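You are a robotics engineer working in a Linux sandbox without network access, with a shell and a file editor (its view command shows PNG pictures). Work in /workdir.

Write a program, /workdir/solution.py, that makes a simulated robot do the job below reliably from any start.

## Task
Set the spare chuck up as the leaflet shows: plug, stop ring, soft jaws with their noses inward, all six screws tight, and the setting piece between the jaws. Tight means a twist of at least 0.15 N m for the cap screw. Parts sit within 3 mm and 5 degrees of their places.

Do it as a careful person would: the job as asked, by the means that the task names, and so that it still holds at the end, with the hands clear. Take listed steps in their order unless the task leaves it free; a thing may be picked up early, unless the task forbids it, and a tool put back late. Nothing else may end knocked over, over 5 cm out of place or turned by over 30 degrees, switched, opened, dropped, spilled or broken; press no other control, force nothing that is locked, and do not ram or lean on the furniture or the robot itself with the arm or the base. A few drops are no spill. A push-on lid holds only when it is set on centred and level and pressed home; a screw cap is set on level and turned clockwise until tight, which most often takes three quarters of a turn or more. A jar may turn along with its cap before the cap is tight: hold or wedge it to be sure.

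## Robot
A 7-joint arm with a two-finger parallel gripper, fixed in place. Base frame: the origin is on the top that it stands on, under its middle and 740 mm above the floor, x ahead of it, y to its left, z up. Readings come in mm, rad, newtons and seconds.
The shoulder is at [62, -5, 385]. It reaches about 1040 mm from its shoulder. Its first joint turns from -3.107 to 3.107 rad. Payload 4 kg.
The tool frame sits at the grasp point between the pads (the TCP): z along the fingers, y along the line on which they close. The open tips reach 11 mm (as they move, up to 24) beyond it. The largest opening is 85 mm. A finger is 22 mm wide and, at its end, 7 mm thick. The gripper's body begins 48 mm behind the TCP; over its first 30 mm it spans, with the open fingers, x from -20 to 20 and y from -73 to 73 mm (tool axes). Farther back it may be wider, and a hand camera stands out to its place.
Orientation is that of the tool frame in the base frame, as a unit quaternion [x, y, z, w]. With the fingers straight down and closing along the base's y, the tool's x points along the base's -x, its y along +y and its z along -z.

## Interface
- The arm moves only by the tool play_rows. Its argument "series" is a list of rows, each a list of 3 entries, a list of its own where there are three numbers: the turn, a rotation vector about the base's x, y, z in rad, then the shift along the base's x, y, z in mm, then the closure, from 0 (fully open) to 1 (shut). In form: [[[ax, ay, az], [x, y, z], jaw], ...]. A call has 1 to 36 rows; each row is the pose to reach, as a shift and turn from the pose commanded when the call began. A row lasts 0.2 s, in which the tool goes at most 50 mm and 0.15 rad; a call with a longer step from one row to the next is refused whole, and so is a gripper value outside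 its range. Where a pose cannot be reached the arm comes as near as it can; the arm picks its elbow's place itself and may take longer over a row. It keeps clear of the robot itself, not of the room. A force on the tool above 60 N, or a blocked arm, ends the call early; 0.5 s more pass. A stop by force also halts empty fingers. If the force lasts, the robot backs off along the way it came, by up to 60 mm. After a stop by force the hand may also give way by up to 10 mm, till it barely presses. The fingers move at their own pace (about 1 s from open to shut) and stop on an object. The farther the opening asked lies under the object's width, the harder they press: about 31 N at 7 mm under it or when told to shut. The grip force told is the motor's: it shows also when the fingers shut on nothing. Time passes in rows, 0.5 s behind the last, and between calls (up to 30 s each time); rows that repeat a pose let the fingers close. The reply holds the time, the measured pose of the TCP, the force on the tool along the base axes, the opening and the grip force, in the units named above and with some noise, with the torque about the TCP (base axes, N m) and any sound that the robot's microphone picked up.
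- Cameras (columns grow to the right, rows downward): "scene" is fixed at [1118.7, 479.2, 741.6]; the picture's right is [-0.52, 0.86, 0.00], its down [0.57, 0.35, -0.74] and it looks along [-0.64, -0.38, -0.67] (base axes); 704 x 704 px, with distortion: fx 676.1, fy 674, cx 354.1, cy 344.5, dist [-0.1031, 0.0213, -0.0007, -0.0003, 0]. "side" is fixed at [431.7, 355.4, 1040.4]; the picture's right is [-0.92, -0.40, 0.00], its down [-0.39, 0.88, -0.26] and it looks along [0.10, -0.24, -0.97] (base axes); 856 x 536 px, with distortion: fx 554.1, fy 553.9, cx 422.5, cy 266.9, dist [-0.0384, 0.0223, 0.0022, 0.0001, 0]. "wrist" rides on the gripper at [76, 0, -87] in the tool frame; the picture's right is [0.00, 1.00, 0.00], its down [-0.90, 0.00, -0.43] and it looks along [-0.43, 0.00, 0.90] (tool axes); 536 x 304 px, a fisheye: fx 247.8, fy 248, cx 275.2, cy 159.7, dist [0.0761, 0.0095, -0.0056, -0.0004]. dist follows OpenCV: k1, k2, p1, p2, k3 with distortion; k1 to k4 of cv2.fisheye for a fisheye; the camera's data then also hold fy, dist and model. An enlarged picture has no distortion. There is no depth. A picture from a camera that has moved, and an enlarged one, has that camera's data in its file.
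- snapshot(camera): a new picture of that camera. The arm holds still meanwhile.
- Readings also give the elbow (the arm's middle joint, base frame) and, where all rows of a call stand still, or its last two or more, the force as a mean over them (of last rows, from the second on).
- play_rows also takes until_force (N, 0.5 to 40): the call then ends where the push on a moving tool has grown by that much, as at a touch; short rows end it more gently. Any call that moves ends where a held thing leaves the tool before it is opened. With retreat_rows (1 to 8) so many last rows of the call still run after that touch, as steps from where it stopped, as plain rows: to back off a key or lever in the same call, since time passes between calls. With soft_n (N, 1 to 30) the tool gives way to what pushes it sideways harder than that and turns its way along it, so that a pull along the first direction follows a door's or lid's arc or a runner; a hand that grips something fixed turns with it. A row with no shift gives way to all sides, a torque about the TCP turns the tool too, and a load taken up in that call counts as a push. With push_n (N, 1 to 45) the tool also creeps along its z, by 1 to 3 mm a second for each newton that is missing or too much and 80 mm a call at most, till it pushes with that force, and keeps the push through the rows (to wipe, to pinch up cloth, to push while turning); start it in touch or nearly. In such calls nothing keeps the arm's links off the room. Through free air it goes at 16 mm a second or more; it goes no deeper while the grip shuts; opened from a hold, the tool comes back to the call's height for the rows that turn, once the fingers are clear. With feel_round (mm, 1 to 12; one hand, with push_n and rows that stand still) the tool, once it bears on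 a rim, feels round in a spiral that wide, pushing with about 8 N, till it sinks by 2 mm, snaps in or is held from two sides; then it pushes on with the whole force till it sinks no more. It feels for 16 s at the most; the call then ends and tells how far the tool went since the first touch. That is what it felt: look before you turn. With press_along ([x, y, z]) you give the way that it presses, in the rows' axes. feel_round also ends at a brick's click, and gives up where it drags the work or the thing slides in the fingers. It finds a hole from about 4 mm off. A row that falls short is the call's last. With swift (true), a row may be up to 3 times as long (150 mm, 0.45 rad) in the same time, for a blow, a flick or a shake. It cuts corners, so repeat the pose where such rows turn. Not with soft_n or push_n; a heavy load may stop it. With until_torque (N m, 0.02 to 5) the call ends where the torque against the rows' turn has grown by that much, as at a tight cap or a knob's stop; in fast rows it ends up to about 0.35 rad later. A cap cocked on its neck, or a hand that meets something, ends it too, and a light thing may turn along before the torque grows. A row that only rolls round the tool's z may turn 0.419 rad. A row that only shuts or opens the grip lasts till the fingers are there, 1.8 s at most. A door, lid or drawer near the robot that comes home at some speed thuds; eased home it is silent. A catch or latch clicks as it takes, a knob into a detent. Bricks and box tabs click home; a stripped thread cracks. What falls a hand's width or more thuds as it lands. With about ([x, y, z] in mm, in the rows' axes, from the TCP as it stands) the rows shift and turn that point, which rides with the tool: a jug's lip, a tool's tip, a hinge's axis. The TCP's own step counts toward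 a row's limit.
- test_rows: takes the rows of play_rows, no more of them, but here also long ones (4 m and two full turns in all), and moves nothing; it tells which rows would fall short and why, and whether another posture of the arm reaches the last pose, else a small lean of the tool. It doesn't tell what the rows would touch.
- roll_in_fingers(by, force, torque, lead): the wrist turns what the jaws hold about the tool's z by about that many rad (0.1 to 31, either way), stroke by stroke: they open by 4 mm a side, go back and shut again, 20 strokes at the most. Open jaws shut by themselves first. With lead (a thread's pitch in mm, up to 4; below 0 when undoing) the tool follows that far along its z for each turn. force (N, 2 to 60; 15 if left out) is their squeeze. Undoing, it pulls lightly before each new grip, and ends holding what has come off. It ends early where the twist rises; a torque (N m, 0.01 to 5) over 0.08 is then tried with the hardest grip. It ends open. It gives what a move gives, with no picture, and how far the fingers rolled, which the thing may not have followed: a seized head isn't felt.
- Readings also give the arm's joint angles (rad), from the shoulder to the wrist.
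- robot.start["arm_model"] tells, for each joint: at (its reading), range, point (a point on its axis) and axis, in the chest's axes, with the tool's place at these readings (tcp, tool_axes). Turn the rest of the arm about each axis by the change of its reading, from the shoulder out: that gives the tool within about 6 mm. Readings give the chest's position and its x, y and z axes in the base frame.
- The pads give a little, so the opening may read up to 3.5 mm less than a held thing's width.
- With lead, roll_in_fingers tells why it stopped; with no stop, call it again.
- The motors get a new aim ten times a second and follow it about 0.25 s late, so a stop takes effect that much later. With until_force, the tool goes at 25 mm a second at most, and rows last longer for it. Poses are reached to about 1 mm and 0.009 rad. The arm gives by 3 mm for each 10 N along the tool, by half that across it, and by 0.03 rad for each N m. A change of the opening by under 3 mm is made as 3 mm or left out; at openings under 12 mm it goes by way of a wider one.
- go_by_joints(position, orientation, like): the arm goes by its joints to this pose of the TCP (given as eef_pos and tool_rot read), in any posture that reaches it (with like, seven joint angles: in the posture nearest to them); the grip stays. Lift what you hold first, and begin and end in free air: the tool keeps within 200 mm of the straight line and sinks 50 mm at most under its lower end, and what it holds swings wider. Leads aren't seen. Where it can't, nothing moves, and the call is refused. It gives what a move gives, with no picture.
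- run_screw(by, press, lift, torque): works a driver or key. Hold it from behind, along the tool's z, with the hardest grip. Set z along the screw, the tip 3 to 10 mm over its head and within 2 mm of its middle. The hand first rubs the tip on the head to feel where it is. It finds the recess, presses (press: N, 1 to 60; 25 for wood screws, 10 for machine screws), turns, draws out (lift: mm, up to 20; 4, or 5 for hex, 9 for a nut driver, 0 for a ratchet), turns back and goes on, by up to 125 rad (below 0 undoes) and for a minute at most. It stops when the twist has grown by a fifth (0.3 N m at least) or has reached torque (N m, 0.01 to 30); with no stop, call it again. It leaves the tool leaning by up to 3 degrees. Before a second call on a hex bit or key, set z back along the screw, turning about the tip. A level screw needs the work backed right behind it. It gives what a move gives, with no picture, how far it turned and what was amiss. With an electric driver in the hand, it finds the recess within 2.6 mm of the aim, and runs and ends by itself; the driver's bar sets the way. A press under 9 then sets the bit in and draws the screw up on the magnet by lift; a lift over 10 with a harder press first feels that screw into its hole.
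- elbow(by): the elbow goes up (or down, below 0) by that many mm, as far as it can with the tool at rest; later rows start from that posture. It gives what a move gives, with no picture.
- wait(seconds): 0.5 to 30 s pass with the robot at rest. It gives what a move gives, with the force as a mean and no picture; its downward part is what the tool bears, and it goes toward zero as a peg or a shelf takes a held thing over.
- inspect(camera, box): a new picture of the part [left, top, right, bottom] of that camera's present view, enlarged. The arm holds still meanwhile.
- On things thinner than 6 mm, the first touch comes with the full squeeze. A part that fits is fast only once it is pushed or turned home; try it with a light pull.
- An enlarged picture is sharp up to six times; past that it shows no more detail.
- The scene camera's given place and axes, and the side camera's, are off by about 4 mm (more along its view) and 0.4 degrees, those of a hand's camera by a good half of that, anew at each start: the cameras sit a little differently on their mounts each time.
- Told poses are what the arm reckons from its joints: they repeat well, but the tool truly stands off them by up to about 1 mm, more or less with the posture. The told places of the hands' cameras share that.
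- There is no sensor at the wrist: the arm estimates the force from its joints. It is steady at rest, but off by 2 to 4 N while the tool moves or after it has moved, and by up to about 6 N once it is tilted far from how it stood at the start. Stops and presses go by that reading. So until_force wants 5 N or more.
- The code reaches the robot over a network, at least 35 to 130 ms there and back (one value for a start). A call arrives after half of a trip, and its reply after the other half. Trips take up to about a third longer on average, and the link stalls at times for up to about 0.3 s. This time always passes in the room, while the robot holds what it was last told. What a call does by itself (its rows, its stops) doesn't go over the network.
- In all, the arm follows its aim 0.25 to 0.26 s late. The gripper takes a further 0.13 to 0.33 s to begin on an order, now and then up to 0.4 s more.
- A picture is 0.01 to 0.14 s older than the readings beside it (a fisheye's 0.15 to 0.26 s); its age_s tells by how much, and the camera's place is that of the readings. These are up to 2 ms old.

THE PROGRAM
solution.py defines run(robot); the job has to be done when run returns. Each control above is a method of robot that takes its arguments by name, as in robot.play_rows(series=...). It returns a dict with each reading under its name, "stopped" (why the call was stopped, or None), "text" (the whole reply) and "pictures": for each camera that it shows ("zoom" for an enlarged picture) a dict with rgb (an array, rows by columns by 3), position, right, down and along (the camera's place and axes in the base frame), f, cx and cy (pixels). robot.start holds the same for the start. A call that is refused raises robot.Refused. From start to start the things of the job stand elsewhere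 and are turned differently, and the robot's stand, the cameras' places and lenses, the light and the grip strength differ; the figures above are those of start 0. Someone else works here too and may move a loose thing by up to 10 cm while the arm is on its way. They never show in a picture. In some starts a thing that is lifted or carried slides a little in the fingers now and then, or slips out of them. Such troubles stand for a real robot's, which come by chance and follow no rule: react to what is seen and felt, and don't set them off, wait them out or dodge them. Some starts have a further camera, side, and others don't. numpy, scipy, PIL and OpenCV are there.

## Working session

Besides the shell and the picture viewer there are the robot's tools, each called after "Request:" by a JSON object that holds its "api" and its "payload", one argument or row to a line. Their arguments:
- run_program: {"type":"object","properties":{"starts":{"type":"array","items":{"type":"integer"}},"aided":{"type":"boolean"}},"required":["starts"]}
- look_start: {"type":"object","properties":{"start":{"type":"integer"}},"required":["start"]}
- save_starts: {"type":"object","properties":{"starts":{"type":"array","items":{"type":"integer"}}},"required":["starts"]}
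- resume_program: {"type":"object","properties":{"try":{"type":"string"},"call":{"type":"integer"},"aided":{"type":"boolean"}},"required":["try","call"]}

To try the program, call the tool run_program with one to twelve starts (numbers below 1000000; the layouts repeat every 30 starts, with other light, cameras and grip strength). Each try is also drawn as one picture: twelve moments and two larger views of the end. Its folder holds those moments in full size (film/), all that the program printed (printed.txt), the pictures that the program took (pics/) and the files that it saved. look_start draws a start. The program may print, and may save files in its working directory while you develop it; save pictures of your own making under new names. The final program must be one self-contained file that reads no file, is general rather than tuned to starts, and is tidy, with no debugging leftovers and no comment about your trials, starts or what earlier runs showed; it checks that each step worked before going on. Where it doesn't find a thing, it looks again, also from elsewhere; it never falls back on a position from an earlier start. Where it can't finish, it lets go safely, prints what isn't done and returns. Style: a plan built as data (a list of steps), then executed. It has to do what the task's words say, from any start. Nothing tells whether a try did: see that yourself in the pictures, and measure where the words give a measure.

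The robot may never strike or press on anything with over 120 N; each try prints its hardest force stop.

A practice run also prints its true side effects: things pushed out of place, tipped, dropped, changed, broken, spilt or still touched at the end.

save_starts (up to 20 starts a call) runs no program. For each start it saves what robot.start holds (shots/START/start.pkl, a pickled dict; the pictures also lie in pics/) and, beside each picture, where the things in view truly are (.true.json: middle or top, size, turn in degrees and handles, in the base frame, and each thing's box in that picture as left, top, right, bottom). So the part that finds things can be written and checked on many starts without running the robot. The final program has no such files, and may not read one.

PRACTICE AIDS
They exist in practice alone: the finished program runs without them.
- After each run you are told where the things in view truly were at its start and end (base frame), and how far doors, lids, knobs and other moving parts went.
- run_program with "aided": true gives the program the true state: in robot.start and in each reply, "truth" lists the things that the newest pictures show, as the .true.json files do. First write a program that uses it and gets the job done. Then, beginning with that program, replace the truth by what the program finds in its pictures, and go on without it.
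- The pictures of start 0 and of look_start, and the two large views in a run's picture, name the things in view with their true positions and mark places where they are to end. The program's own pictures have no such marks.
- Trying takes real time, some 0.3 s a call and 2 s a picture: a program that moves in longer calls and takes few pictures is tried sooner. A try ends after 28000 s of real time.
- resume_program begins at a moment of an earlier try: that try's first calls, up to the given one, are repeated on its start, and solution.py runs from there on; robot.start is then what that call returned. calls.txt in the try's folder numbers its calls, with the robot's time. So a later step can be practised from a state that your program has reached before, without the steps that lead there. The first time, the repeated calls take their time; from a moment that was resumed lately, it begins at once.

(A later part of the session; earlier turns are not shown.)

```bash
cd /workdir && cat src/f_planning*
```

```text
# ---------------------------------------------------------------- what stands where, and how to take hold of it

STAND_OFF = 45.0                                   # from where the hand looks at a thing to where it grips it
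CARRYING_HEIGHT = 52.0                             # of a load's underside: just over the loose parts
TILTS = [0] + [sign * degrees for degrees in (6, 12, 18, 24, 30, 38, 46, 54) for sign in (1, -1)]

# A way to hold a thing: the tool's pose in the thing's frame, the width gripped, the opening to come in with,
# and a rank that is higher for a poorer hold.
Hold = namedtuple("Hold", "tool width opening rank")

# Where a thing is to go, in which stance: it is guided over the last `entry` mm, let go `drop` mm over its place,
# and has to end within `play` mm of it. `turns` counts the turns about the vertical that are as good as this one.
Seat = namedtuple("Seat", "stance place turns entry drop play")


def variants(shape, place, turns):
    return [turned(place, 2 * np.pi * k / turns * Z, carry(place, shape.middle * Z)) for k in range(turns)]


@functools.cache
def holds(stance):
    """All ways to hold a thing that rests like this; the pads close level and may lean along their width."""
    found = []
    for (rank, grip), degrees in itertools.product(enumerate(stance.grips), TILTS):
        if abs(degrees) > grip.lean:
            continue
        tilt = degrees * DEG
        sine, cosine = abs(np.sin(tilt)), np.cos(tilt)
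        from_end = max((grip.depth - 11 * sine) / cosine, 0.6 * grip.depth)
        off_middle = np.sign(tilt) * (11 - (grip.depth - from_end * cosine) / max(sine, 1e-6))
        for way in grip.ways or np.arange(24) * 15 * DEG:
            axes = hand_axes(way - np.pi / 2, tilt)
            tool = pose(carry(stance.rest, grip.point) + axes @ (off_middle, 0, from_end - tip_reach(grip.width)), axes)
            opening = min(grip.width + (9 if grip.width < 15 else 14), 85)
            found.append(Hold(inverse(stance.rest) @ tool, grip.width, opening, 4 * rank))
    return found


def backed(tool, distance):
    return shifted(tool, -distance * tool[:3, 2])


def strain(linkage, tool):
    """How awkward a pose is for the arm; infinite where it is out of reach."""
    joints, tilt = linkage.posture(tool), angle_between(-Z, tool[:3, 2]) / DEG
    if joints is None or tilt > max(TILTS) + 3:
        return np.inf
    return tilt / (6 if tool[2, 0] > 0 else 8) + max(tilt - 38, 0) / 2 + 8 * max(0.6 - joints[3], joints[3] - 2.48, 0) + 0.3 * abs(joints[6]) + abs(joints[2])


def crowding(linkage, stations, bodies, least=0.8):
    """How tight it is for the hand at these (pose, opening); infinite where it has less than the least room or does not reach."""
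    hand = np.vstack([carry(tool, hand_points(opening)) for tool, opening in stations])
    room = clearance(hand, bodies, 10)
    if min(room, hand[:, 2].min()) < least or any(linkage.posture(tool) is None for tool, _ in stations[1:]):
        return np.inf
    return (10 - room) ** 2 / 25


def cheapest(options, rough_cost, further_cost):
    """The option with the least sum of two costs, or None; the second is only worked out where it can matter."""
    best, least = None, np.inf
    for cost, option in sorted(((rough_cost(option), option) for option in options), key=lambda entry: entry[0]):
        if cost >= least:
            break
        cost += further_cost(option)
        if cost < least:
            best, least = option, cost
    return best


def best_variant(linkage, seat, hold, bodies, least=-0.5):
    """The turn of the seat that is handiest with this hold and leaves the hand the least room, or None."""
    def tool(place, height):
        return shifted(place, (seat.drop + height) * Z) @ hold.tool

    return cheapest(variants(seat.stance.shape, seat.place, seat.turns), lambda place: strain(linkage, tool(place, 0)), lambda place: crowding(
        linkage, [(tool(place, 0), hold.width), (tool(place, 0), hold.width + 7), (tool(place, STAND_OFF), hold.width + 7)], bodies, least))


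def choose_hold(linkage, sighting, seats, bodies, near, failed=()):
    """The first of the seats that some hold serves: the thing's pose, the handiest such hold and that seat, or None.

    Holds that are turned like the pose `near` are preferred, and those like the `failed` poses are shunned.
    """
    def reluctance(tool):
        failures = sum(distance < 30 and angle < 20 * DEG for distance, angle in (gap(tool, other) for other in failed))
        return 0.5 * min(gap(tool, near)[1], 1) + (0, 3, 10, np.inf)[min(failures, 3)]

    stance = sighting.stance
    places = variants(stance.shape, sighting.pose, 2 if stance.quarters and stance.turns == 2 else 1)
    options = list(itertools.product(places, holds(stance)))
    tools = [place @ hold.tool for place, hold in options]
    ranks = [hold.rank + strain(linkage, tool) + reluctance(tool) for tool, (_, hold) in zip(tools, options)]

    @functools.cache
    def taking(at):
        tool, hold = tools[at], options[at][1]
        return crowding(linkage, [(tool, hold.opening), (tool, hold.width), (backed(tool, 15), hold.opening),
                                  (backed(tool, STAND_OFF), hold.opening), (shifted(tool, 40 * Z), hold.width)], bodies)

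    def placing(at, seat):
        hold = options[at][1]
        place = best_variant(linkage, seat, hold, bodies, 0.8) if taking(at) < np.inf else None
        return np.inf if place is None else 0.4 * strain(linkage, shifted(place, seat.drop * Z) @ hold.tool)

    usable = [at for at in np.argsort(ranks) if ranks[at] < np.inf]
    for seat in seats if any(taking(at) < np.inf for at in usable) else ():
        best = cheapest(usable, ranks.__getitem__, lambda at: taking(at) + placing(at, seat))
        if best is not None:
            return (*options[best], seat)
    return None


def choose_push(linkage, sighting, bodies):
    """Where the shut fingers start and end a push that brings a thing out into the open, or None."""
    shape = sighting.stance.shape
    points, middle = carry(sighting.pose, shape.points[::3]), carry(sighting.pose, shape.middle)
    floor, surroundings = points[:, 2].min(), grid(X, Y, shape.radius + 14, 4)

    def frees(angle, length):
        ground = terrain(middle + length * towards(angle) + surroundings, bodies)
        path = np.vstack([points + share * length * towards(angle) + 2 * Z for share in np.linspace(0, 1, 9)])
        return np.ptp(ground) < 2 and clearance(path, bodies) > -1.5

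    def ends(push):
        (angle, length), turn, tilt, aside = push
        way, axes = towards(angle), hand_axes(angle + turn * DEG, tilt * DEG)
        tips = box((-11, -7, tip_reach(0) - 12), (11, 7, tip_reach(0))) @ axes.T
        start = middle + (((points - middle) @ way).min() - (tips @ way).max() - 3) * way + aside * np.cross(Z, way)
        start[2] = floor + 2.5 - tips[:, 2].min()
        return pose(start, axes), pose(start + length * way, axes)

    def tightness(push):
        first, last = ends(push)
        return crowding(linkage, [(between(first, last, share), 0) for share in np.linspace(0, 1, 7)]
                        + [(backed(tool, distance), 0) for tool in (first, last) for distance in (15, STAND_OFF)], bodies)

    moves = [(degrees * DEG, length) for degrees in range(0, 360, 10) for length in (25, 40, 60, 85, 120) if frees(degrees * DEG, length)]
    push = cheapest(itertools.product(moves, (0, 90, 180, 270), (0, 18, -18, 36, -36), (0, 5, -5, 9, -9)),
                    lambda push: push[0][1] / 6 + abs(push[3]) / 3 + strain(linkage, ends(push)[0]), tightness)
    return push and ends(push)


def among(sighting, others):
    return any(sighting is other for other in others)


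class Bench:
    """What is known of the things on the bench. Its frame lies under the chuck, with y towards the front edge."""

    def __init__(self):
        self.frame = None
        self.fixed = [Solid(corners) for corners in ROBOT_STAND]
        self.fitted, self.loose = [], []
        self.in_holes = []                         # the screws and the key, as they stand in their holders
        self.mistakes = []                         # sightings that a closer look or a grip did not bear out

    def bodies(self, without=()):
        others = [seen for seen in self.fitted + self.loose if not among(seen, without)]
        return self.fixed + [body for seen in others for body in seen.stance.shape.bodies(seen.pose)]

    def known(self, name):
        """The sightings of things with this name, the surest first."""
        return sorted((seen for seen in self.loose if seen.stance.name == name), key=lambda seen: -seen.score)

    def is_news(self, view, sighting):
        """Whether a sighting lies on the bench, and not on the line of sight of a like thing that is known already."""
        point = anchor(sighting)
        x, y, _ = carry(inverse(self.frame), point)
        return abs(x) < 520 and -300 < y < 270 and all(
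            np.linalg.norm(view.project(anchor(seen)) - view.project(point)) > seen.stance.half.min() * view.scale(point)
            for seen in self.fitted + self.loose if seen.stance.name == sighting.stance.name)

    def doubts(self, sighting):
        """How often a like sighting has proved wrong."""
        return sum(seen.stance is sighting.stance and np.linalg.norm(anchor(seen) - anchor(sighting)) < 12 for seen in self.mistakes)

    def free_holes(self, name):
        """The places in the thing's holder in which none is known to stand."""
        bodies = self.bodies()
        return [hole for hole in self.in_holes if hole.stance.name == name and clearance(anchor(hole)[None], bodies) > 0]

    def forget(self, sighting):
        self.loose = [seen for seen in self.loose if seen is not sighting]

    def note(self, sighting):
        """Takes in a sighting, unless a surer one fills its place."""
        def covers(one, other):
            top = carry(inverse(footing(other.stance, other.pose)) @ footing(one.stance, one.pose), one.stance.top)
            return (np.abs(top[:, :2]) < 0.8 * other.stance.half).all(axis=1).any()

        def piled(one, other):
            return max(one.score, other.score) > 1 and min(one.score, other.score) > 0.45 and apart(one.pose, other.pose) > 14

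        rivals = [seen for seen in self.loose if (covers(seen, sighting) or covers(sighting, seen)) and not piled(seen, sighting)]
        if all(seen.score < sighting.score for seen in rivals):
            self.loose = [seen for seen in self.loose if not among(seen, rivals)] + [sighting]

    def scan(self, view, stances):
        """Notes the things that a wide picture shows on the bench."""
        for stance in stances:
            for sighting in sightings(view, stance, self.frame[:3, 3], 600, self.bodies(without=self.known(stance.name))):
                if sighting.score > 0.3 and clearance(carry(sighting.pose, [stance.shape.middle]), self.fixed) > 2:
                    self.note(sighting)

    def free_spots(self, sighting, linkage):
        """Places with room to put a thing down and grip it anew, the handiest first."""
        bodies, room = self.bodies(without=[sighting]), sighting.stance.shape.radius + 25
        spots = [carry(self.frame, (x, y, 0)) for x in range(-340, 341, 40) for y in range(-120, 121, 40)]
        rooms = [clearance(spot + np.array([5 * Z, 60 * Z]), bodies, room + 40) for spot in spots]
        costs = [abs(np.linalg.norm((spot - linkage.shoulder)[:2]) - 560) + 0.3 * np.linalg.norm(spot - anchor(sighting)) - 2 * free
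                 for spot, free in zip(spots, rooms)]
        return [spots[at] for at in np.argsort(costs) if rooms[at] > room]

    def advances(self, sighting, seat, linkage):
        """Places that bring a thing on: free spots where it stands a quarter turn more upright, or else its seat."""
        stances = [stance for stance in stances_of(sighting.stance.name) if stance.quarters == sighting.stance.quarters - 1]
        if not stances:
            return [seat, seat._replace(drop=seat.drop + 7)] if seat.entry > seat.drop + 10 else [seat]
        return [Seat(stance, level(*spot) @ stance.rest, 24, drop, drop, 8)
                for drop, spot, stance in itertools.product((0, 6, 12), self.free_spots(sighting, linkage)[:5:2], stances)]

    def clearings(self, sighting, linkage):
        """Free spots to which a thing may be moved as it lies, to be gripped anew."""
        stances = stances_of(sighting.stance.name)
        stance = sighting.stance if sighting.stance in stances else stances[0]
        for drop, spot, aside in itertools.product((0, 6), self.free_spots(sighting, linkage)[:5:2], (60, -60, 0, 100, -100, 180)):
            yaw = heading(linkage.shoulder - spot) - heading(stance.rest[:3, 2]) + aside * DEG
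            yield Seat(stance, level(*spot, yaw) @ stance.rest, 1, drop, drop, 8)

    def route(self, start, end, radius):
        """Up to two places by which to carry a load, so that it is over bare bench for as much of the way as may be."""
        bodies, footprint = self.bodies(), np.vstack([np.zeros(3), circle((0, 0, 0), radius, 6)[0]])

        def risk(first, last):
            points = line(first, last, 10)[0]
            uneven = np.ptp(terrain(points[:, None] + footprint, bodies), axis=1)
            return (3 + np.minimum(uneven, 30) + 30 * (carry(inverse(self.frame), points)[:, 1] > FRONT_MARGIN)).sum()

        start, end = start * (1, 1, 0), end * (1, 1, 0)
        feet = [foot for reach in (80, 115, 150) for foot in circle(end, reach, 12)[0]
                if terrain(circle(foot, radius + 20, 16)[0], bodies).max() < 15]
        routes = [[foot] if not aside else [(start + foot) / 2 + aside * np.cross(Z, unit(foot - start)), foot]
                  for foot in feet for aside in (0, 45, -45, 90, -90)]
        return min([[], *routes], key=lambda route: 15 * len(route) + sum(map(risk, [start, *route], [*route, end]))
                   + (200 if not route and terrain(end, bodies) > CARRYING_HEIGHT else 0))
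```

```bash
cd /workdir && cat src/g_handling*
```

```text
# ---------------------------------------------------------------- handling

Load = namedtuple("Load", "stance hold")
OFFSETS = 0.9 * np.array([0 * X, X, -X, Y, -Y, 2 * X, -2 * X])


class Mover:
    """Moves the hand and its load over the bench."""

    def __init__(self, robot):
        self.arm, self.bench = Arm(robot), Bench()
        self.home = self.arm.aim
        self.load = None
        self.astray = None                         # the last known place of a thing that has gone missing

    @property
    def held(self):
        """The pose of what the fingers hold."""
        return self.arm.tool @ inverse(self.load.hold.tool)

    def correct_hold(self, tool):
        """Takes in that the tool has this pose in the frame of the held thing."""
        self.load = self.load._replace(hold=self.load.hold._replace(tool=tool))

    def check_grip(self):
        if self.load and self.arm.opening < self.load.hold.width - 4:
            (stance, hold), self.astray, self.load = self.load, carry(self.held, self.load.stance.anchor), None
            self.arm.grip(hold.width + 7)
            raise Slip(f"the {stance.name} slipped out of the fingers")

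    def expect_free(self, stopped):
        """Checks that a move met nothing and lost nothing."""
        if stopped:
            self.arm.rest()
        self.check_grip()
        if stopped:
            raise Trouble(f"the arm was stopped: {stopped}")

    def outline(self):
        """Points all over the hand and its load, in the tool frame."""
        points = hand_points(self.arm.opening)
        if self.load:
            points = np.vstack([points, carry(inverse(self.load.hold.tool), self.load.stance.shape.points[::3])])
        return points

    def raised(self, tool, height, nearly=False):
        """The pose drawn back until the hand and its load are at that height, or None if that cannot be done.

        With `nearly` it will do if the arm comes as near to it as it can.
        """
        points, bodies, linkage = self.outline(), self.bench.bodies(), self.arm.linkage
        rise = height - carry(tool, points)[:, 2].min()
        if rise <= 2 or nearly:
            return tool if rise <= 2 else shifted(tool, rise * Z)
        inward = unit((linkage.shoulder - tool[:3, 3]) * (1, 1, 0))
        room = min(clearance(carry(tool, points), bodies) - 1, 5)
        for way in (Z, -tool[:3, 2], Z + 0.5 * inward, Z - 0.5 * inward):
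            path = [shifted(tool, share * rise * way / max(way[2], 0.3)) for share in (0.25, 0.5, 0.75, 1)]
            if all(linkage.posture(step) is not None and clearance(carry(step, points), bodies) > room for step in path):
                return path[-1]
        return None

    def free_between(self, first, last):
        """Whether a move from one set of joint angles to another keeps clear of everything."""
        points, bodies = self.outline(), self.bench.bodies()
        for share in np.linspace(0, 1, 6 + int(25 * np.abs(last - first).max())):
            hand = carry(self.arm.linkage.forward(first + share * (last - first)), points)
            if hand[:, 2].min() < 44 or clearance(hand, bodies) < 10:
                return False
        return True

    def ways(self, goal):
        """Ways to a pose or to one over it, the lowest and plainest first: where to rise to, and where to go from there."""
        halts = [pose(carry(self.bench.frame, (0, 60, 280)), hand_axes(yaw * DEG)) for yaw in range(0, 360, 60)]
        for nearly, between_ends in itertools.product((False, True), ([[]], [[halt] for halt in halts])):
            for height in (0, CARRYING_HEIGHT, 70, 100, 128, 150, 180, 230, 290, 350):
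                start, end = self.raised(self.arm.aim, height, nearly), self.raised(goal, height)
                if start is not None and end is not None:
                    yield from ((start, [*halt, end]) for halt in between_ends)

    def cross(self, goal):
        """Goes to a pose, or to one over it, no higher than it takes to pass what stands between; tells whether it could."""
        arm = self.arm
        for start, poses in self.ways(goal):
            postures = [arm.linkage.posture(tool) for tool in poses]
            if all(joints is not None for joints in postures) and all(
                    map(self.free_between, [arm.linkage.follow(arm.joints, start), *postures], postures)):
                if start is not arm.aim:
                    self.expect_free(arm.move(start))
                for tool, joints in zip(poses, postures):
                    self.expect_free(arm.swing_to(tool, joints))
                return True
        return False

    def travel(self, goal):
        if not self.cross(goal):
            raise Trouble("there is no free way for the hand")
        if gap(self.arm.aim, goal)[0] > 0.01:
            self.expect_free(self.arm.move(goal, rests=1))

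    def bring(self, goal):
        """Travels with a load, low and over bare bench as far as may be, so that it would land flat if it slipped."""
        arm, (stance, hold) = self.arm, self.load
        middle = carry(inverse(hold.tool), stance.shape.middle)
        start, end = carry(arm.aim, middle), carry(goal, middle)
        if np.linalg.norm((end - start)[:2]) > 80 and carry(self.held, stance.shape.corners)[:, 2].min() < 80:
            for place in self.bench.route(start, end, stance.half.max()):
                height = CARRYING_HEIGHT - carry(goal, self.outline())[:, 2].min()
                halt = shifted(goal, (place - end) * (1, 1, 0) + height * Z)
                if arm.linkage.posture(halt, spare=15) is not None:
                    self.cross(halt)
        self.travel(goal)

    def overlook(self, point, distance):
        """A wide picture of the bench round a point, from the hand's camera; None if the arm cannot get there."""
        arm, bodies, options = self.arm, self.bench.bodies(), []
        for tilt, yaw in itertools.product((25, 10, 40, -5), range(0, 360, 30)):
            camera = pose(axes=hand_axes(yaw * DEG, tilt * DEG)) @ arm.mount
            tool = pose(point - distance * camera[:3, 2], camera[:3, :3]) @ inverse(arm.mount)
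            joints = arm.linkage.posture(tool, spare=15)
            if joints is not None and clearance(carry(tool, hand_points(85)), bodies, 25) >= 25:
                options.append((np.abs(joints - arm.joints).max() + abs(tilt - 25) / 10, tool))
        if not options:
            return None
        self.travel(min(options, key=lambda option: option[0])[1])
        arm.grip(85)
        return arm.look(point, 0.65 * distance)


class Handler(Mover):
    """Finds, takes and sets down things."""

    def __init__(self, robot):
        super().__init__(robot)
        self.missing = {}                          # for each name, the last places where such a thing was lost
        self.hemmed_in = []                        # sightings that the hand cannot get at just now
        self.tried = []                            # poses for a grip that were aimed at since the last thing was fitted

    def close_look(self, sighting):
        return self.arm.look(carry(sighting.pose, sighting.stance.shape.middle), sighting.stance.shape.radius + 18)

    def search(self, name, point, distance):
        """Looks round a point from above and notes the thing if it is there, however it lies."""
        bench, bodies = self.bench, self.bench.bodies()
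        point = np.array([*point[:2], min(terrain(point, bodies), FACE)])
        wide = self.overlook(point, distance)
        if wide is None:
            return
        for hole in bench.free_holes(name):
            if np.linalg.norm((anchor(hole) - point)[:2]) < 90:
                fit = pin_down(self.close_look(hole), hole.stance, footing(hole.stance, hole.pose), 5, bodies)
                if fit.quality > SURE_FIT:
                    bench.note(Sighting(hole.stance, fit.pose, 1 + fit.quality))
                    return
        peaks = [peak for stance in stances_of(name) for peak in edge_peaks(wide, stance, point, 0.6 * distance, bodies)]
        tried, best = [], Sighting(None, None, FAIR_FIT)
        for peak in sorted(peaks, key=lambda peak: np.linalg.norm((anchor(peak) - point)[:2]) / 1500 - peak.score):
            if len(tried) == 7 or best.score > SURE_FIT + 0.1:
                break
            if bench.is_news(wide, peak) and all(np.linalg.norm((anchor(peak) - other)[:2]) > 16 for other in tried):
                tried.append(anchor(peak))
                view = self.close_look(peak)
                found = identify(view, peak, bodies)
                found = found._replace(score=found.score - 0.12 * bench.doubts(found))
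                if found.score > best.score and bench.is_news(view, found):
                    best = found
        if best.stance:
            bench.note(best._replace(score=1 + best.score, fallen=True))

    def lookouts(self, name):
        """Points from which to look for a thing: where one was lost, its holder, then all over the bench."""
        lost = self.missing.get(name, [])[::-1] + [anchor(hole) for hole in self.bench.free_holes(name)[:1]]
        spread = [carry(self.bench.frame, (x, y, 0)) for x in (0, 170, -170, 340, -340) for y in (130, -100)]
        return lost + sorted(spread, key=lambda point: min((np.linalg.norm(point - place) for place in lost), default=0))

    def dislodge(self, sighting):
        """Pushes a thing that the fingers cannot get round into the open."""
        arm = self.arm
        push = choose_push(arm.linkage, sighting, self.bench.bodies(without=[sighting]))
        if push:
            start, end = push
            arm.grip(0)
            self.travel(backed(start, STAND_OFF))
            self.bench.forget(sighting)
            if not arm.feel_to(start):
                arm.feel_to(end, force=10)
            self.astray = anchor(sighting) + (arm.tool - start)[:3, 3]
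            self.expect_free(arm.move(backed(arm.aim, STAND_OFF)))

    def candidates(self, name):
        """Sightings of the thing, for as long as more can be found; one that has gone astray is sought first."""
        lookouts, pushes, self.hemmed_in = self.lookouts(name), 3, []
        while True:
            if self.astray is not None:
                point, self.astray = self.astray, None
                self.missing[name] = [place for place in self.missing.get(name, []) if np.linalg.norm(place - point) > 60] + [point]
                self.search(name, point, 280)
            known = [seen for seen in self.bench.known(name) if not among(seen, self.hemmed_in)]
            if known:
                yield known[0]
            elif self.hemmed_in and pushes:
                pushes -= 1
                self.dislodge(self.hemmed_in.pop(0))
            elif lookouts:
                self.search(name, lookouts.pop(0), 340)
            else:
                return

    def disown(self, sighting):
        """Takes in that the thing is not as it was sighted."""
        self.bench.mistakes.append(sighting)
        self.astray = anchor(sighting)

    def examine(self, sighting):
        """A close look at a sighting, which is corrected, or dropped if the thing is not there."""
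        stance, view = sighting.stance, self.close_look(sighting)
        self.bench.forget(sighting)
        bodies, fallen = self.bench.bodies(), sighting.fallen or stance in TOPPLED
        fit = pin_down(view, stance, footing(stance, sighting.pose), min(stance.half.min() + 1, 14), bodies)
        found = Sighting(stance, fit.pose, fit.quality)
        if found.score < 0.85 if fallen else FAIR_FIT < found.score < SURE_FIT:
            found = max(found, identify(view, sighting, bodies), key=lambda seen: seen.score + 0.05 * (seen is found))
        if found.score < FAIR_FIT or not self.bench.is_news(view, found):
            self.disown(sighting)
            return None
        found = found._replace(score=1 + found.score, fallen=fallen)
        self.bench.note(found)
        return found

    def plan_hold(self, sighting, seat, failed):
        """The thing's pose, a hold on it and the most direct target that the hold serves, or None."""
        arm, bench, bodies = self.arm, self.bench, self.bench.bodies(without=[sighting])

        def leads_on(target):
            there = Sighting(target.stance, target.place, 0)
            return choose_hold(arm.linkage, there, bench.advances(there, seat, arm.linkage), bodies, arm.aim) is not None

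        direct, indirect = bench.advances(sighting, seat, arm.linkage), filter(leads_on, bench.clearings(sighting, arm.linkage))
        missed_before = sighting.stance.quarters and bench.doubts(sighting)
        targets = itertools.chain(indirect, direct) if missed_before else itertools.chain(direct, indirect)
        return choose_hold(arm.linkage, sighting, targets, bodies, arm.aim, failed)

    def approach(self, sighting, seat):
        """Brings the open hand over a thing. Gives its exact sighting, a hold and the target served, or None."""
        arm, failed = self.arm, self.tried
        for looks in range(5):
            plan = self.plan_hold(sighting, seat, failed)
            if plan is None:
                self.hemmed_in.append(sighting)
                return None
            place, hold, target = plan
            stand_off, self.tried = backed(place @ hold.tool, STAND_OFF), [*failed, place @ hold.tool]
            distance, angle = gap(arm.aim, stand_off)
            if looks and distance < 20 * looks and angle < 20 * DEG:
                self.bench.forget(sighting)
                return sighting._replace(pose=place), hold, target
            self.travel(stand_off)
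            arm.grip(hold.opening)
            sighting = self.examine(sighting)
            if sighting is None:
                return None
        self.bench.forget(sighting)
        return None

    def take(self, sighting, hold):
        arm, stance = self.arm, sighting.stance
        tool = sighting.pose @ hold.tool
        if abs(arm.opening - hold.opening) > 3:
            arm.grip(hold.opening)
        if gap(arm.aim, backed(tool, STAND_OFF))[1] > 3 * DEG:
            self.expect_free(arm.move(backed(tool, STAND_OFF)))
        touched = arm.feel_to(backed(tool, 32), tool)
        if not touched:
            arm.grip(0)
        if touched or not -3.5 < arm.opening - hold.width < 2:
            arm.grip(hold.opening)
            arm.move(backed(tool, STAND_OFF))
            self.disown(sighting)
            raise Trouble(f"the fingers did not get hold of the {stance.name}")
        self.load = Load(stance, hold._replace(tool=hold.tool @ pose((inverse(tool) @ arm.tool)[:3, 3] * (1, 0, 1))))
        lowest = carry(sighting.pose, stance.shape.corners)[:, 2].min()
        self.expect_free(arm.move(shifted(tool, np.clip(CARRYING_HEIGHT - lowest, 25, 40) * Z), speed=75))

    def fetch(self, name, seat):
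        """Gets a thing of that name into the fingers, held so that it can be put on the seat."""
        if self.load and best_variant(self.arm.linkage, seat, self.load.hold, self.bench.bodies()) is not None:
            return seat
        if self.load:
            self.put_aside()
        for sighting in itertools.islice(self.candidates(name), 12):
            found = self.approach(sighting, seat)
            if found:
                sighting, hold, target = found
                self.take(sighting, hold)
                if target.place is seat.place:
                    return target
                self.bench.note(Sighting(target.stance, self.set_down(target), 2, True))
        raise Trouble(f"no {name} was found that the hand can take")

    def put_aside(self):
        """Sets what the fingers hold down on a free spot."""
        linkage, (stance, hold) = self.arm.linkage, self.load
        for spot, other in itertools.product(self.bench.free_spots(Sighting(stance, self.held, 0), linkage), stances_of(stance.name)):
            target = Seat(other, level(*spot) @ other.rest, 24, 6, 6, 8)
            if best_variant(linkage, target, hold, self.bench.bodies()) is not None:
                self.bench.note(Sighting(other, self.set_down(target), 2, True))
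                return

    def check_hold(self):
        """Measures how the thing lies in the fingers."""
        arm, stance = self.arm, self.load.stance
        view = arm.look(carry(self.held, stance.shape.middle), stance.shape.radius + 12)
        self.check_grip()
        fit, point = fit_in_fingers(view, stance.shape, self.held, arm.tool), carry(self.held, stance.anchor)
        if fit.quality > FAIR_FIT:
            turn = rotvec((fit.pose @ inverse(self.held))[:3, :3])
            slide = likeliest_slide(view, point, carry(fit.pose, stance.anchor) - point, 45 / stance.shape.radius)
            place = shifted(turned(self.held, turn if np.linalg.norm(turn) > 2.5 * DEG else turn / 2, point), slide)
            self.correct_hold(inverse(place) @ arm.tool)

    def set_down(self, seat):
        """Puts what the fingers hold on the seat and lets go. Gives the pose meant."""
        arm, (stance, hold) = self.arm, self.load
        place = best_variant(arm.linkage, seat, hold, self.bench.bodies())
        if place is None:
            raise Trouble(f"the {stance.name} is not held so that it can be set down")

        def over(height, offset=np.zeros(3)):
            tool = shifted(place, height * Z) @ self.load.hold.tool
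            return shifted(tool, rot((heading(tool[:3, 1]) - np.pi / 2) * Z) @ offset)

        try:
            self.bring(over(seat.entry + 13))
            for offset in OFFSETS:
                if stance is not KEY_IN_STAND:
                    self.check_hold()
                if arm.linkage.posture(over(seat.drop), spare=-2) is None:
                    raise Trouble(f"the {stance.name} has turned in the fingers")
                self.expect_free(arm.move(over(seat.entry + 13, offset), over(seat.entry + 4, offset), speed=40, rests=1))
                arm.feel_to(over(seat.drop or -2.5, offset), force=8, speed=15)
                self.check_grip()
                if (self.held - place)[2, 3] < seat.drop + seat.play:
                    break
                self.expect_free(arm.move(over(seat.entry + 13, offset), rests=1))
            else:
                raise Trouble(f"the {stance.name} does not go into its place")
        except Slip:
            if np.linalg.norm((self.astray - carry(place, stance.anchor))[:2]) > 15:
                raise
        self.load = self.astray = None
        arm.grip(hold.width + 7)
        self.expect_free(arm.move(shifted(arm.aim, STAND_OFF * Z), rests=1))
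        return place

    def confirm(self, seat, place):
        """Checks that a thing that was set down sits in its place; if it does not, it counts as loose again."""
        arm, shape, bodies = self.arm, seat.stance.shape, self.bench.bodies()
        for lift in (0, 25):
            if lift:
                self.expect_free(arm.move(shifted(arm.aim, lift * Z)))
                arm.grip(85)
            view = self.close_look(Sighting(seat.stance, place, 1))
            guesses = [place, *best_guesses(view, shape, [place], grid(X, Y, 5, 0.7), 1.0, [*view.screens, *bodies])]
            fit = best_fit(refine(view, shape, guess, NEARLY_LEVEL, screens=bodies) for guess in guesses)
            miss, ray = (fit.pose - place)[:3, 3], unit(place[:3, 3] - view.eye)
            near = np.linalg.norm(miss - 0.6 * (miss @ ray) * ray) < seat.play
            upright = angle_between(fit.pose[:3, 2], Z) < 3 * DEG and not (shape is SCREW and shank_shows(view, place, bodies))
            if fit.quality > FAIR_FIT and near and upright:
                self.bench.fitted.append(Sighting(seat.stance, place, 2))
                self.tried = []
                return
        self.bench.note(Sighting(seat.stance, place, 2, True))
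        raise Trouble(f"the {seat.stance.name} does not sit in its place")
```

```bash
cd /workdir && cat src/h_job* src/x_dev.py; cat hooks.py
```

```text
# ---------------------------------------------------------------- the job

HEAD_LOOSE, HEAD_TIGHT = 111.3, 105.7              # heights of a screw's head, dropped in and tight
SOCKET, PITCH = 4.4, 1.25
PASSING_HEIGHT = 130.0                             # of the key's tip, as it crosses the screws
STROKE = 246.5 * DEG                               # four flats of the socket and the key's play in it
PROOF = 36 * DEG                                   # a tight screw stops the key again within this turn
SUNK = 1.7                                         # a tip that stops less than this over the socket's floor is in it
PHASES = np.array([0, 10, 20, 30, -10, -20]) * DEG
NUDGES = 0.9 * np.array([X, Y, -X, -Y])
TIGHTENING_TORQUE = 0.4
SLACK = 5 * DEG                                    # a turn back that stays within the key's play in the socket
MOST_SLIDE = 9.0                                   # a key that has slid further in the fingers is taken anew


class Job(Handler):
    """The steps of the plan."""

    def __init__(self, robot):
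        super().__init__(robot)
        self.chuck = self.key_seat = None
        self.key_sighted = False
        self.floors = {}                           # the heights of the sockets' floors, as last felt

    def wide_views(self):
        """Pictures of the whole bench: those of the start, then new ones with the hand in other places."""
        arm = self.arm
        for camera in arm.corrections:
            yield arm.view(arm.cameras[camera], camera)
        for turn in (0.4, -0.4):
            self.travel(level(0, 0, 60, turn) @ self.home)
            for camera in arm.corrections:
                yield arm.snapshot(camera)

    def spot(self, stance, centre, reach):
        """The pose of a fixture, from the first wide picture that shows it well."""
        for view in self.wide_views():
            seen = sightings(view, stance, centre, reach, self.bench.fixed)
            if seen and seen[0].score > 0.25:
                return seen[0].pose
        raise Trouble(f"the {stance.name} is not in sight")

    def measure_chuck(self):
        """Finds the chuck and the leaflet, then measures the chuck and the hand's camera from four sides."""
        arm, bench = self.arm, self.bench
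        bench.fixed = bench.fixed[:len(ROBOT_STAND)]
        middle = self.spot(CHUCK_BODY, np.zeros(3), 1000)[:3, 3] * (1, 1, 0)
        views = list(itertools.islice(self.wide_views(), len(arm.corrections)))
        leaflet = best_fit(find_leaflet(view, middle) for view in views).pose
        plate = pin_down(views[0], BASE_PLATE, level(*middle), 8, bench.fixed).pose
        if leaflet is None:
            raise Trouble("the leaflet is not in sight")
        front = max((*plate[:3, :2].T, *-plate[:3, :2].T), key=lambda way: way @ (middle - leaflet[:3, 3]))
        bench.frame = level(*middle, heading(front) - np.pi / 2)
        bench.fixed += [LEAFLET.at(leaflet), WALL.at(bench.frame)]

        outward, views, places = heading(middle - arm.linkage.shoulder), [], []
        for bearing in sorted((-60, -140, -220, -300), reverse=arm.joints[6] > 0):
            self.travel(pose(middle + 175 * Z, hand_axes(outward + bearing * DEG)))
            views.append(arm.look(middle + 75 * Z, 100))
            guess = footing(WHOLE_CHUCK, places[0]) if places else level(*middle)
            places.append(pin_down(views[-1], WHOLE_CHUCK, guess, 12 if places else 22, turning=not places).pose)
            middle = places[0][:3, 3] * (1, 1, 0)
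        self.chuck, mount, quality = calibrate(views, places, arm.mount)
        if quality < 0.5:
            raise Trouble("the chuck could not be measured")
        arm.mount, bench.frame[:2, 3] = mount, self.chuck[:2, 3]
        bench.fixed += CHUCK.bodies(self.chuck) + PLATE.bodies(bench.frame)[:1]

    def measure_holder(self, stance, content, holes):
        """Measures the screw block or the key's stand from close by; gives its bodies and what should stand in its holes."""
        def contents(place):
            return [Sighting(content, place @ level(*hole, 0) @ content.rest, 0.9) for hole in holes]

        rough = self.spot(stance, self.bench.frame[:3, 3], 600)
        self.overlook(rough[:3, 3] + 20 * Z, 280)
        screens = [body for seen in contents(rough) for body in content.shape.bodies(seen.pose)]
        fit = pin_down(self.close_look(Sighting(stance, rough, 1)), stance, rough, 12, screens)
        if fit.quality < 0.3:
            raise Trouble(f"the {stance.name} could not be measured")
        return stance.shape.bodies(fit.pose), contents(fit.pose)

    def find_parts(self):
        """Sets the fixed cameras right by the chuck and notes where the parts are."""
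        arm, bench = self.arm, self.bench
        for camera in arm.corrections:
            fit = pin_down(View(arm.cameras[camera]), WHOLE_CHUCK, footing(WHOLE_CHUCK, self.chuck), 18, turning=False)
            arm.corrections[camera] = (self.chuck - fit.pose)[:3, 3] * (fit.quality > FAIR_FIT)
        block, screws = self.measure_holder(SCREW_BLOCK, SCREW_IN_BLOCK, BLOCK_HOLES)
        stand, keys = self.measure_holder(STAND, KEY_IN_STAND, [(0, 0)])
        self.key_seat = Seat(KEY_IN_STAND, keys[0].pose, 1, 34, 0, 17)
        bench.fixed += block + stand
        bench.in_holes, bench.loose = screws + keys, screws + keys
        bench.scan(next(self.wide_views()), AS_LAID_OUT)

    def fit_part(self, seat):
        seat = self.fetch(seat.stance.name, seat._replace(place=self.chuck @ seat.place))
        self.confirm(seat, self.set_down(seat))

    def key_at(self, tip, yaw):
        """The tool's pose that holds the key upright with its tip there."""
        return level(*tip, yaw) @ self.load.hold.tool

    def stow_key(self, seat):
        """Puts the key in its stand, to be taken anew."""
        self.key_sighted = False
        self.bench.note(Sighting(KEY_IN_STAND, self.set_down(seat), 2))

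    def take_key(self):
        """Gets the key into the fingers from its stand, unless it is there, and makes sure where its tip is."""
        while not self.load or self.load.stance is not KEY_IN_STAND:
            self.key_sighted = False
            seat = self.fetch("key", self.key_seat._replace(turns=24))
            if self.load.stance is not KEY_IN_STAND:
                self.stow_key(seat)
        if not self.key_sighted:
            self.sight_key()
            self.key_sighted, self.tried = True, []

    def sight_key(self):
        """Measures how the key lies in the fingers: from the side, half a turn apart, so that the camera's errors cancel."""
        arm, here, bodies = self.arm, self.held[:3, 3], self.bench.bodies()
        eye = camera_pose(arm.cameras["scene"])[:3, 3]

        def poses(tip, aside):
            yaw = heading(eye - tip) + np.pi / 2 + aside * DEG
            return sorted((self.key_at(tip, yaw + half) for half in (0, np.pi)), key=lambda tool: gap(tool, arm.aim)[1])

        for tip in (np.array([*here[:2], terrain(circle(here, 20)[0], bodies).max() + 18]), carry(self.chuck, 135 * Z)):
            aside = cheapest((0, 25, -25), lambda aside: abs(aside) / 6, lambda aside: sum(strain(arm.linkage, tool) for tool in poses(tip, aside)))
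            measured = []
            for tool in poses(tip, aside) if aside is not None else ():
                self.travel(tool)
                view = arm.look(carry(self.held, 55 * Z), 75, "scene")
                view.screens = hand_screens(arm.opening, arm.tool)
                fit = fit_in_fingers(view, KEY, self.held, arm.tool)
                if fit.quality > 0.35:
                    measured.append(inverse(fit.pose) @ arm.tool)
            if len(measured) == 2:
                self.correct_hold(between(*measured, 0.5))
                return
        raise Trouble("the key cannot be made out in the fingers")

    def lower_key(self, point, yaw, passing, hover, depth):
        """Brings the key's tip over a point, at least at a passing height, and gives how far over the point it touches."""
        arm = self.arm
        passing = max(passing, self.held[2, 3])
        lifted, over = shifted(arm.aim, (passing - self.held[2, 3]) * Z), self.key_at((*point[:2], passing), yaw)
        self.expect_free(arm.move(lifted, lifted, over, self.key_at(point + hover * Z, yaw), rests=1))
        touched = arm.feel_to(self.key_at(point - depth * Z, yaw), force=6, speed=15)
        self.check_grip()
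        if not touched:
            raise Trouble("the key's tip meets nothing")
        return self.held[2, 3] - point[2]

    def touch_off(self, ledge, yaw):
        """Measures how far the key stands out of the fingers, by a touch on the chuck's face."""
        further = self.lower_key(ledge, yaw, PASSING_HEIGHT, 22, 12)
        self.expect_free(self.arm.move(shifted(self.arm.aim, (PASSING_HEIGHT - FACE) * Z)))
        if further > 14:
            raise Trouble("the key has shifted in the fingers")
        self.correct_hold(level(0, 0, further) @ self.load.hold.tool)

    def tap(self, floor, yaw):
        """Lowers the key into a socket with its floor there; gives how far over that the tip was stopped."""
        passing = max(floor[2] + SOCKET, JAW_TOP) + 3
        return self.lower_key(floor, yaw, passing, passing - floor[2], 5)

    def engage(self, floor, yaw, ledge, in_step):
        """Taps until the key sinks into the socket; gives the place of its tip and its yaw there."""
        height = self.tap(floor, yaw) if in_step else np.inf
        if height < SUNK:
            return floor + height * Z, yaw
        for phases in (PHASES, PHASES + 5 * DEG) * 3:
            self.touch_off(ledge, yaw)
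            heights = []
            for nudge, phase in [*((0, phase) for phase in phases), *((nudge, 0) for nudge in NUDGES)]:
                heights.append(self.tap(floor + nudge, yaw + phase))
                if heights[-1] < SUNK:
                    return floor + nudge + heights[-1] * Z, yaw + phase
                if heights[-1] > SOCKET + 1.6:
                    break
            else:
                nudged = heights[-len(NUDGES):]
                if np.ptp(nudged) > 0.8:
                    floor = floor + 0.7 * NUDGES[np.argmin(nudged)]
                else:
                    self.sight_key()
                    self.bring(self.key_at((*ledge[:2], PASSING_HEIGHT), yaw))
        raise Trouble("the key does not find the socket")

    def turn_key(self, floor, yaw, start, end, step):
        """Turns the key in the socket from one angle towards another; gives the angle reached and whether the twist rose."""
        def at(turn):
            return self.key_at(floor - PITCH * turn / (2 * np.pi) * Z, yaw - turn)

        turns = np.linspace(start, end, 1 + round((end - start) / step))[1:]
        stopped = self.arm.play([at(turn) for turn in turns], until_torque=TIGHTENING_TORQUE)
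        self.check_grip()
        if stopped:
            end = (yaw - heading(self.held[:3, 0]) + 0.5) % (2 * np.pi) - 0.5 - SLACK
            self.expect_free(self.arm.move(at(end), rests=1))
        return end, bool(stopped)

    def drive(self, spot, ledge):
        """Turns a screw in, stroke by stroke, until it is tight or the key has slid too far; tells whether it is tight.

        It is tight when the twist rises twice running with its head down on the jaw.
        """
        arm, in_step, self.key_sighted = self.arm, False, False
        floor = carry(self.chuck, (*spot, self.floors.get(spot, HEAD_LOOSE - SOCKET)))
        yaw = heading(floor - arm.linkage.shoulder) + np.pi - heading(-self.load.hold.tool[:3, 0]) + 100 * DEG
        self.bring(self.key_at((*ledge[:2], PASSING_HEIGHT), yaw))
        for stroke in range(14):
            floor, yaw = self.engage(floor, yaw, ledge, in_step)
            if stroke > 3 and floor[2] > JAW_TOP - 1.2:
                break
            turn, stiff = self.turn_key(floor, yaw, 0, STROKE, 8.2 * DEG)
            in_step = not stiff
            if stiff:
                turn, stiff = self.turn_key(floor, yaw, turn, turn + PROOF, 4 * DEG)
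            floor[2] = self.floors[spot] = floor[2] - PITCH * turn / (2 * np.pi)
            tight = stiff and floor[2] < HEAD_TIGHT - SOCKET + 1.2
            if tight or (self.load.hold.tool - holds(KEY_IN_STAND)[0].tool)[2, 3] > MOST_SLIDE:
                self.expect_free(arm.move(shifted(arm.aim, 28 * Z), speed=60))
                self.key_sighted = True
                return tight
            back = [self.key_at(floor + (SOCKET + 3) * Z, yaw - left) for left in np.arange(0, turn, 8.2 * DEG)[::-1]]
            self.expect_free(arm.play([shifted(arm.aim, (SOCKET + 3) * Z)] * 2 + back))
        raise Trouble("the screw does not get tight")

    def tighten(self, spot, ledge):
        for _ in range(8):
            self.take_key()
            if self.drive(spot, carry(self.chuck, ledge)):
                return
            self.stow_key(self.key_seat._replace(turns=24))
        raise Trouble("the key keeps sliding in the fingers")

    def return_key(self):
        self.take_key()
        self.key_sighted = False
        fits = best_variant(self.arm.linkage, self.key_seat, self.load.hold, self.bench.bodies()) is not None
        seat = self.key_seat if fits else self.key_seat._replace(turns=2)
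        self.confirm(seat, self.set_down(seat))

    def withdraw(self):
        clear = self.raised(self.arm.aim, 200)
        self.travel(self.home if clear is None else clear)

    def give_up(self):
        """Puts down what the fingers hold and takes the hand clear."""
        with contextlib.suppress(Trouble):
            if self.load and self.load.stance is KEY_IN_STAND:
                self.set_down(self.key_seat._replace(turns=2))
        with contextlib.suppress(Trouble):
            if self.load:
                self.put_aside()
        with contextlib.suppress(Trouble):
            self.withdraw()


PIECE_UP, RING_UP, JAW_UP, PLUG_UP = AS_LAID_OUT
JAW_PLACES = [level(0, 0, 0, third) @ level(JAW_RADIUS, 0, MASTER_TOP) for third in THIRDS]
SCREW_SPOTS = [(tuple(carry(place, (x, 0, 0))[:2]), 44 * towards(third + np.pi / 3) + FACE * Z)
               for place, third in zip(JAW_PLACES, THIRDS) for x in JAW_HOLES]

Step = namedtuple("Step", "what action arguments", defaults=[()])
PLAN = [
    Step("find and measure the chuck", Job.measure_chuck),
    Step("find the parts", Job.find_parts),
    Step("put the plug in the bore", Job.fit_part, [Seat(PLUG_UP, level(0, 0, 54), 24, 16, 0, 2.5)]),
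    Step("put the stop ring on the plug", Job.fit_part, [Seat(RING_UP, level(0, 0, FACE), 24, 14, 5, 2.5)]),
    *[Step(f"set soft jaw {number}, nose inward", Job.fit_part, [Seat(JAW_UP, place, 1, 3, 0, 1.7)])
      for number, place in enumerate(JAW_PLACES, 1)],
    *[Step(f"put in screw {number}", Job.fit_part, [Seat(SCREW_IN_BLOCK, level(*spot, HEAD_LOOSE - 33), 24, 29, 7, 3)])
      for number, (spot, _) in enumerate(SCREW_SPOTS, 1)],
    Step("take the key", Job.take_key),
    *[Step(f"tighten screw {number}", Job.tighten, spots) for number, spots in enumerate(SCREW_SPOTS, 1)],
    Step("put the key back in its stand", Job.return_key),
    Step("put the setting piece between the jaws", Job.fit_part, [Seat(PIECE_UP, level(0, 0, 86), 24, 21, 0, 2.5)]),
    Step("take the hand clear", Job.withdraw),
]
TRIES = 10


def run(robot):
    job = Job(robot)
    for index, step in enumerate(PLAN):
        for _ in range(TRIES):
            try:
                step.action(job, *step.arguments)
                break
            except Trouble as trouble:
                print(f"Trying to {step.what}: {trouble}.")
        else:
            job.give_up()
            print("Not done:", "; ".join(left.what for left in PLAN[index:]))
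            return
    print("The chuck is set up.")

# dev hooks
import pickle, time, sys
np.set_printoptions(precision=2, suppress=True, linewidth=190)
_count = [0]
def overlay(v, sh, T, screens=(), k=1.0):
    im = cv2.resize((255*(v.rgb[:, :, ::-1]/255.)**.7).astype(np.uint8), None, fx=k, fy=k, interpolation=cv2.INTER_CUBIC)
    for u in (v.project(carry(T, sh.visible(T, v.eye, [*v.screens, *screens])[0]))+.5)*k-.5:
        cv2.circle(im, tuple(int(x) for x in np.clip(np.round(u), -9999, 9999)), 1, (0, 255, 0), -1)
    return im
def show(tag, v, sh, T, screens=()):
    _count[0] += 1
    cv2.imwrite('o%03d_%s.jpg' % (_count[0], tag.replace(' ', '_')), overlay(v, sh, T, screens))
    return _count[0]
def brief(T): return '%s rv%s' % (T[:3, 3].round(2), np.degrees(rotvec(T[:3, :3])).round(1))
def hand(T): return '%s yaw%.0f tilt%.0f' % (T[:3, 3].round(1), np.degrees(heading(T[:3, 1])) - 90, np.degrees(np.arcsin(-T[2, 0])))
SHAPES = {id(v): k for k, v in list(globals().items()) if isinstance(v, Shape)}

# dev run hooks
_calls = [0]; _fits = []; _job = [None]; _print = print
_log = open('log.txt', 'w', buffering=1)
def log(*a): _print(*a, file=_log)
def print(*a): log(*a); _print(' '.join(a)[:110])
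_call = Arm.call
def call(self, control, aim, **a):
    r = _call(self, control, aim, **a); g = self.reading; _calls[0] += 1
    extra = [l[:60] for l in g['text'].split('\n') if any(w in l.lower() for w in ('sound', 'hear', 'thud', 'click', 'crack'))]
    log('    #%d t%.1f %s%s %s e%s F%s Mz%.2f w%.1f g%.0f q3,7%s %s %s' % (_calls[0], g['time_s'], control[:4], len(a.get('series', ())) or '', hand(self.tool), (self.tool - aim)[:3, 3].round(1), g['force'], g['moment'][2], g['grip_width'], g['gripper_force'], self.joints[[2, 6]].round(1), (r or '')[:70], extra or ''))
    return r
Arm.call = call
_view = Arm.view
def view(self, picture, camera):
    _calls[0] += picture is not self.cameras[camera]; v = _view(self, picture, camera); v.n = _calls[0]; return v
Arm.view = view
_named = {k: v for k, v in list(globals().items()) if isinstance(v, (Shape, Stance))}
_named.update({'%s%d' % (k, i): s for k in ('TOPPLED',) for i, s in enumerate(globals()[k])})
_ids = {id(v): k for k, v in _named.items()}
_classes = {k: v for k, v in list(globals().items()) if isinstance(v, type) and v.__module__ == __name__}
class _P(pickle.Pickler):
    def persistent_id(self, o):
        if type(o).__name__ == 'Robot': return 'robot'
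        if isinstance(o, type) and _classes.get(o.__name__) is o: return 'class ' + o.__name__
        return _ids.get(id(o))
def record(tag, v, **k):
    a = _job[0].arm
    if hasattr(v, 'n'): _fits.append(dict(tag=tag, jpg=cv2.imencode('.png', v.rgb)[1], pose=v.pose, focal=v.focal, centre=v.centre, tool=a.tool, opening=a.opening, n=v.n, **k))
def keep(tag, v, sh, guess, fit, screens, note=''):
    n = show('%s_%s' % (tag, SHAPES.get(id(sh))), v, sh, fit[0], screens); a = _job[0].arm
    R = a.tool[:3, :3] if tag in ('check_hold', 'sight_key') else np.eye(3)
    log('  o%03d %s %s q%.2f at %s d%s dr%s %s' % (n, tag, SHAPES.get(id(sh)), fit[1], brief(fit[0]), R.T @ (carry(fit[0], sh.middle) - carry(guess, sh.middle)), np.degrees(R.T @ rotvec(fit[0][:3, :3] @ guess[:3, :3].T)).round(1), note))
    record(tag, v, shape=SHAPES.get(id(sh)), guess=guess, fit=tuple(fit), bodies=[b.corners.astype(np.float32) for b in screens])
_refine = refine
def refine(view, shape, guess, *a, **k):
    fit = _refine(view, shape, guess, *a, **k); f = sys._getframe(1); who = f.f_code.co_name
    if who == 'examine': keep('examine6', view, shape, guess, fit, k.get('screens', ()))
    return fit
_bf = best_fit
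def best_fit(fits):
    fit = _bf(fits); f = sys._getframe(1)
    if f.f_code.co_name == 'confirm': L = f.f_locals; keep('confirm', L['view'], L['shape'], L['place'], fit, L['bodies'], 'gap %.1f' % gap(fit.pose, L['place'])[0])
    return fit
_pin = pin_down
def pin_down(view, stance, guess, reach, screens=(), **k):
    fit = _pin(view, stance, guess, reach, screens, **k); who = sys._getframe(1).f_code.co_name
    if who != 'sightings': keep(who, view, stance.shape, guess @ stance.rest, fit, screens)
    return fit
def _wrapfit(fn):
    def f(view, s, bodies, *a):
        t = time.process_time(); r = fn(view, s, bodies, *a)
        keep(fn.__name__, view, s.stance.shape, s.pose, (r.pose, r.score), bodies, '%s<-%s %.2f cpu%.1f' % (_ids[id(r.stance)], _ids[id(s.stance)], s.score, time.process_time() - t)); _fits[-1]['stance'] = _ids[id(s.stance)]; return r
    return f
level_fit, leaning_fit = _wrapfit(level_fit), _wrapfit(leaning_fit)
_ep = edge_peaks
def edge_peaks(view, stance, centre, reach, bodies):
    t = time.process_time(); r = _ep(view, stance, centre, reach, bodies)
    log('  peaks', _ids[id(stance)], 'cpu%.1f' % (time.process_time() - t), ['%s %.2f' % (anchor(p).round(), p.score) for p in sorted(r, key=lambda p: -p.score)[:4]])
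    if stance is stances_of(stance.name)[0]:
        _count[0] += 1; cv2.imwrite('o%03d_overlook.jpg' % _count[0], view.rgb[..., ::-1]); record('overlook', view, shape=stance.name, point=centre, reach=reach, bodies=[b.corners.astype(np.float32) for b in bodies])
    return r
_fif = fit_in_fingers
def fit_in_fingers(view, shape, expected, tool):
    fit = _fif(view, shape, expected, tool); keep(sys._getframe(1).f_code.co_name, view, shape, expected, fit, ()); return fit
_cal = calibrate
def calibrate(*a):
    r = _cal(*a); log('  chuck', brief(r[0]), 'mount', brief(r[1]), 'q%.2f' % r[2]); return r
_scan = Bench.scan
def scan(self, view, stances, *a):
    t = time.process_time(); _scan(self, view, stances, *a)
    log('  scan %.1fs' % (time.process_time() - t), ['%s %s %.2f' % (_ids[id(s.stance)], s.pose[:2, 3].round(), s.score) for s in self.loose if s.stance is not SCREW_IN_BLOCK])
Bench.scan = scan
_ph = Handler.plan_hold
def plan_hold(self, s, seat, failed):
    t = time.process_time(); r = _ph(self, s, seat, failed)
    log('  plan', _ids[id(s.stance)], r and ('w%.0f %s -> %s %s drop%d' % (r[1].width, hand(r[0] @ r[1].tool), _ids[id(r[2].stance)], r[2].place[:3, 3].round(), r[2].drop)), 'cpu%.1f' % (time.process_time() - t)); return r
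Handler.plan_hold = plan_hold
_cp = choose_push
def choose_push(*a):
    t = time.process_time(); r = _cp(*a); log('  push', r and (hand(r[0]), r[1][:3, 3].round()), 'cpu%.1f' % (time.process_time() - t)); return r
_lk = Job.lower_key
def lower_key(self, point, yaw, passing, hover, depth):
    d = _lk(self, point, yaw, passing, hover, depth); log('  %s %s yaw %.0f height %.1f' % ('touch_off' if hover == 22 else 'tap', point, np.degrees(yaw), d)); return d
Job.lower_key = lower_key
_sk = Job.stow_key
def stow_key(self, seat):
    log('  regrip z%.1f' % self.load.hold.tool[2, 3]); _sk(self, seat)
Job.stow_key = stow_key
_swing = Arm.swing_to; _rng = [None]; _drop = [None]
def swing_to(self, goal, joints, *a):
    job = _job[0]
    if _drop[0] is not None and job.load:
        length = gap(self.aim, goal)[0]
        if length > _drop[0]:
            q = self.joints + (joints - self.joints) * _drop[0] / length; _drop[0] = None
            _swing(self, self.linkage.forward(q), q); log('  DEV DROP at', job.held[:3, 3].round()); self.grip(job.load.hold.width + 8); self.grip(0); return 'dev drop'
        _drop[0] -= length
    return _swing(self, goal, joints, *a)
Arm.swing_to = swing_to
_take = Handler.take
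def take(self, s, hold):
    _take(self, s, hold); name = s.stance.name; D = globals().get('DROPS', {})
    if _rng[0] is None: _rng[0] = np.random.default_rng(int(self.arm.cameras['scene']['rgb'].sum()) + globals().get('SEED', 0))
    _drop[0] = _rng[0].uniform(0, globals().get('DROP_SPAN', 330)) if not s.fallen and _rng[0].random() < D.get(name, 0) else None
Handler.take = take
def logged(step):
    def action(job, *a):
        _job[0] = job; log('== %s  (call %d, t %.0f, wall %.0f)' % (step.what, _calls[0], job.arm.reading['time_s'], time.time() - _t0))
        with open('state%03d.pkl' % _calls[0], 'wb') as f: _P(f).dump((step.what, job))
        step.action(job, *a)
    return step._replace(action=action)
_t0 = time.time()
if 'SKIP' in globals(): PLAN = [s for s in PLAN if not any(w in s.what for w in SKIP)]
PLAN = [logged(s) for s in PLAN]
_run = run
def run(robot):
    global PLAN, Job
    if 'RESUME' in globals():
        class U(pickle.Unpickler):
            def persistent_load(self, k): return robot if k == 'robot' else _classes[k[6:]] if k.startswith('class ') else _named[k]
        what, job = U(open('/workdir/runs/%s/state%03d.pkl' % RESUME, 'rb')).load(); _calls[0] = RESUME[1]
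        PLAN = PLAN[[s.what for s in PLAN].index(what):]; Job = lambda robot: job
    try: _run(robot)
    finally: pickle.dump(_fits, open('fits.pkl', 'wb')); log('wall', time.time() - _t0, 'cpu', time.process_time())
```

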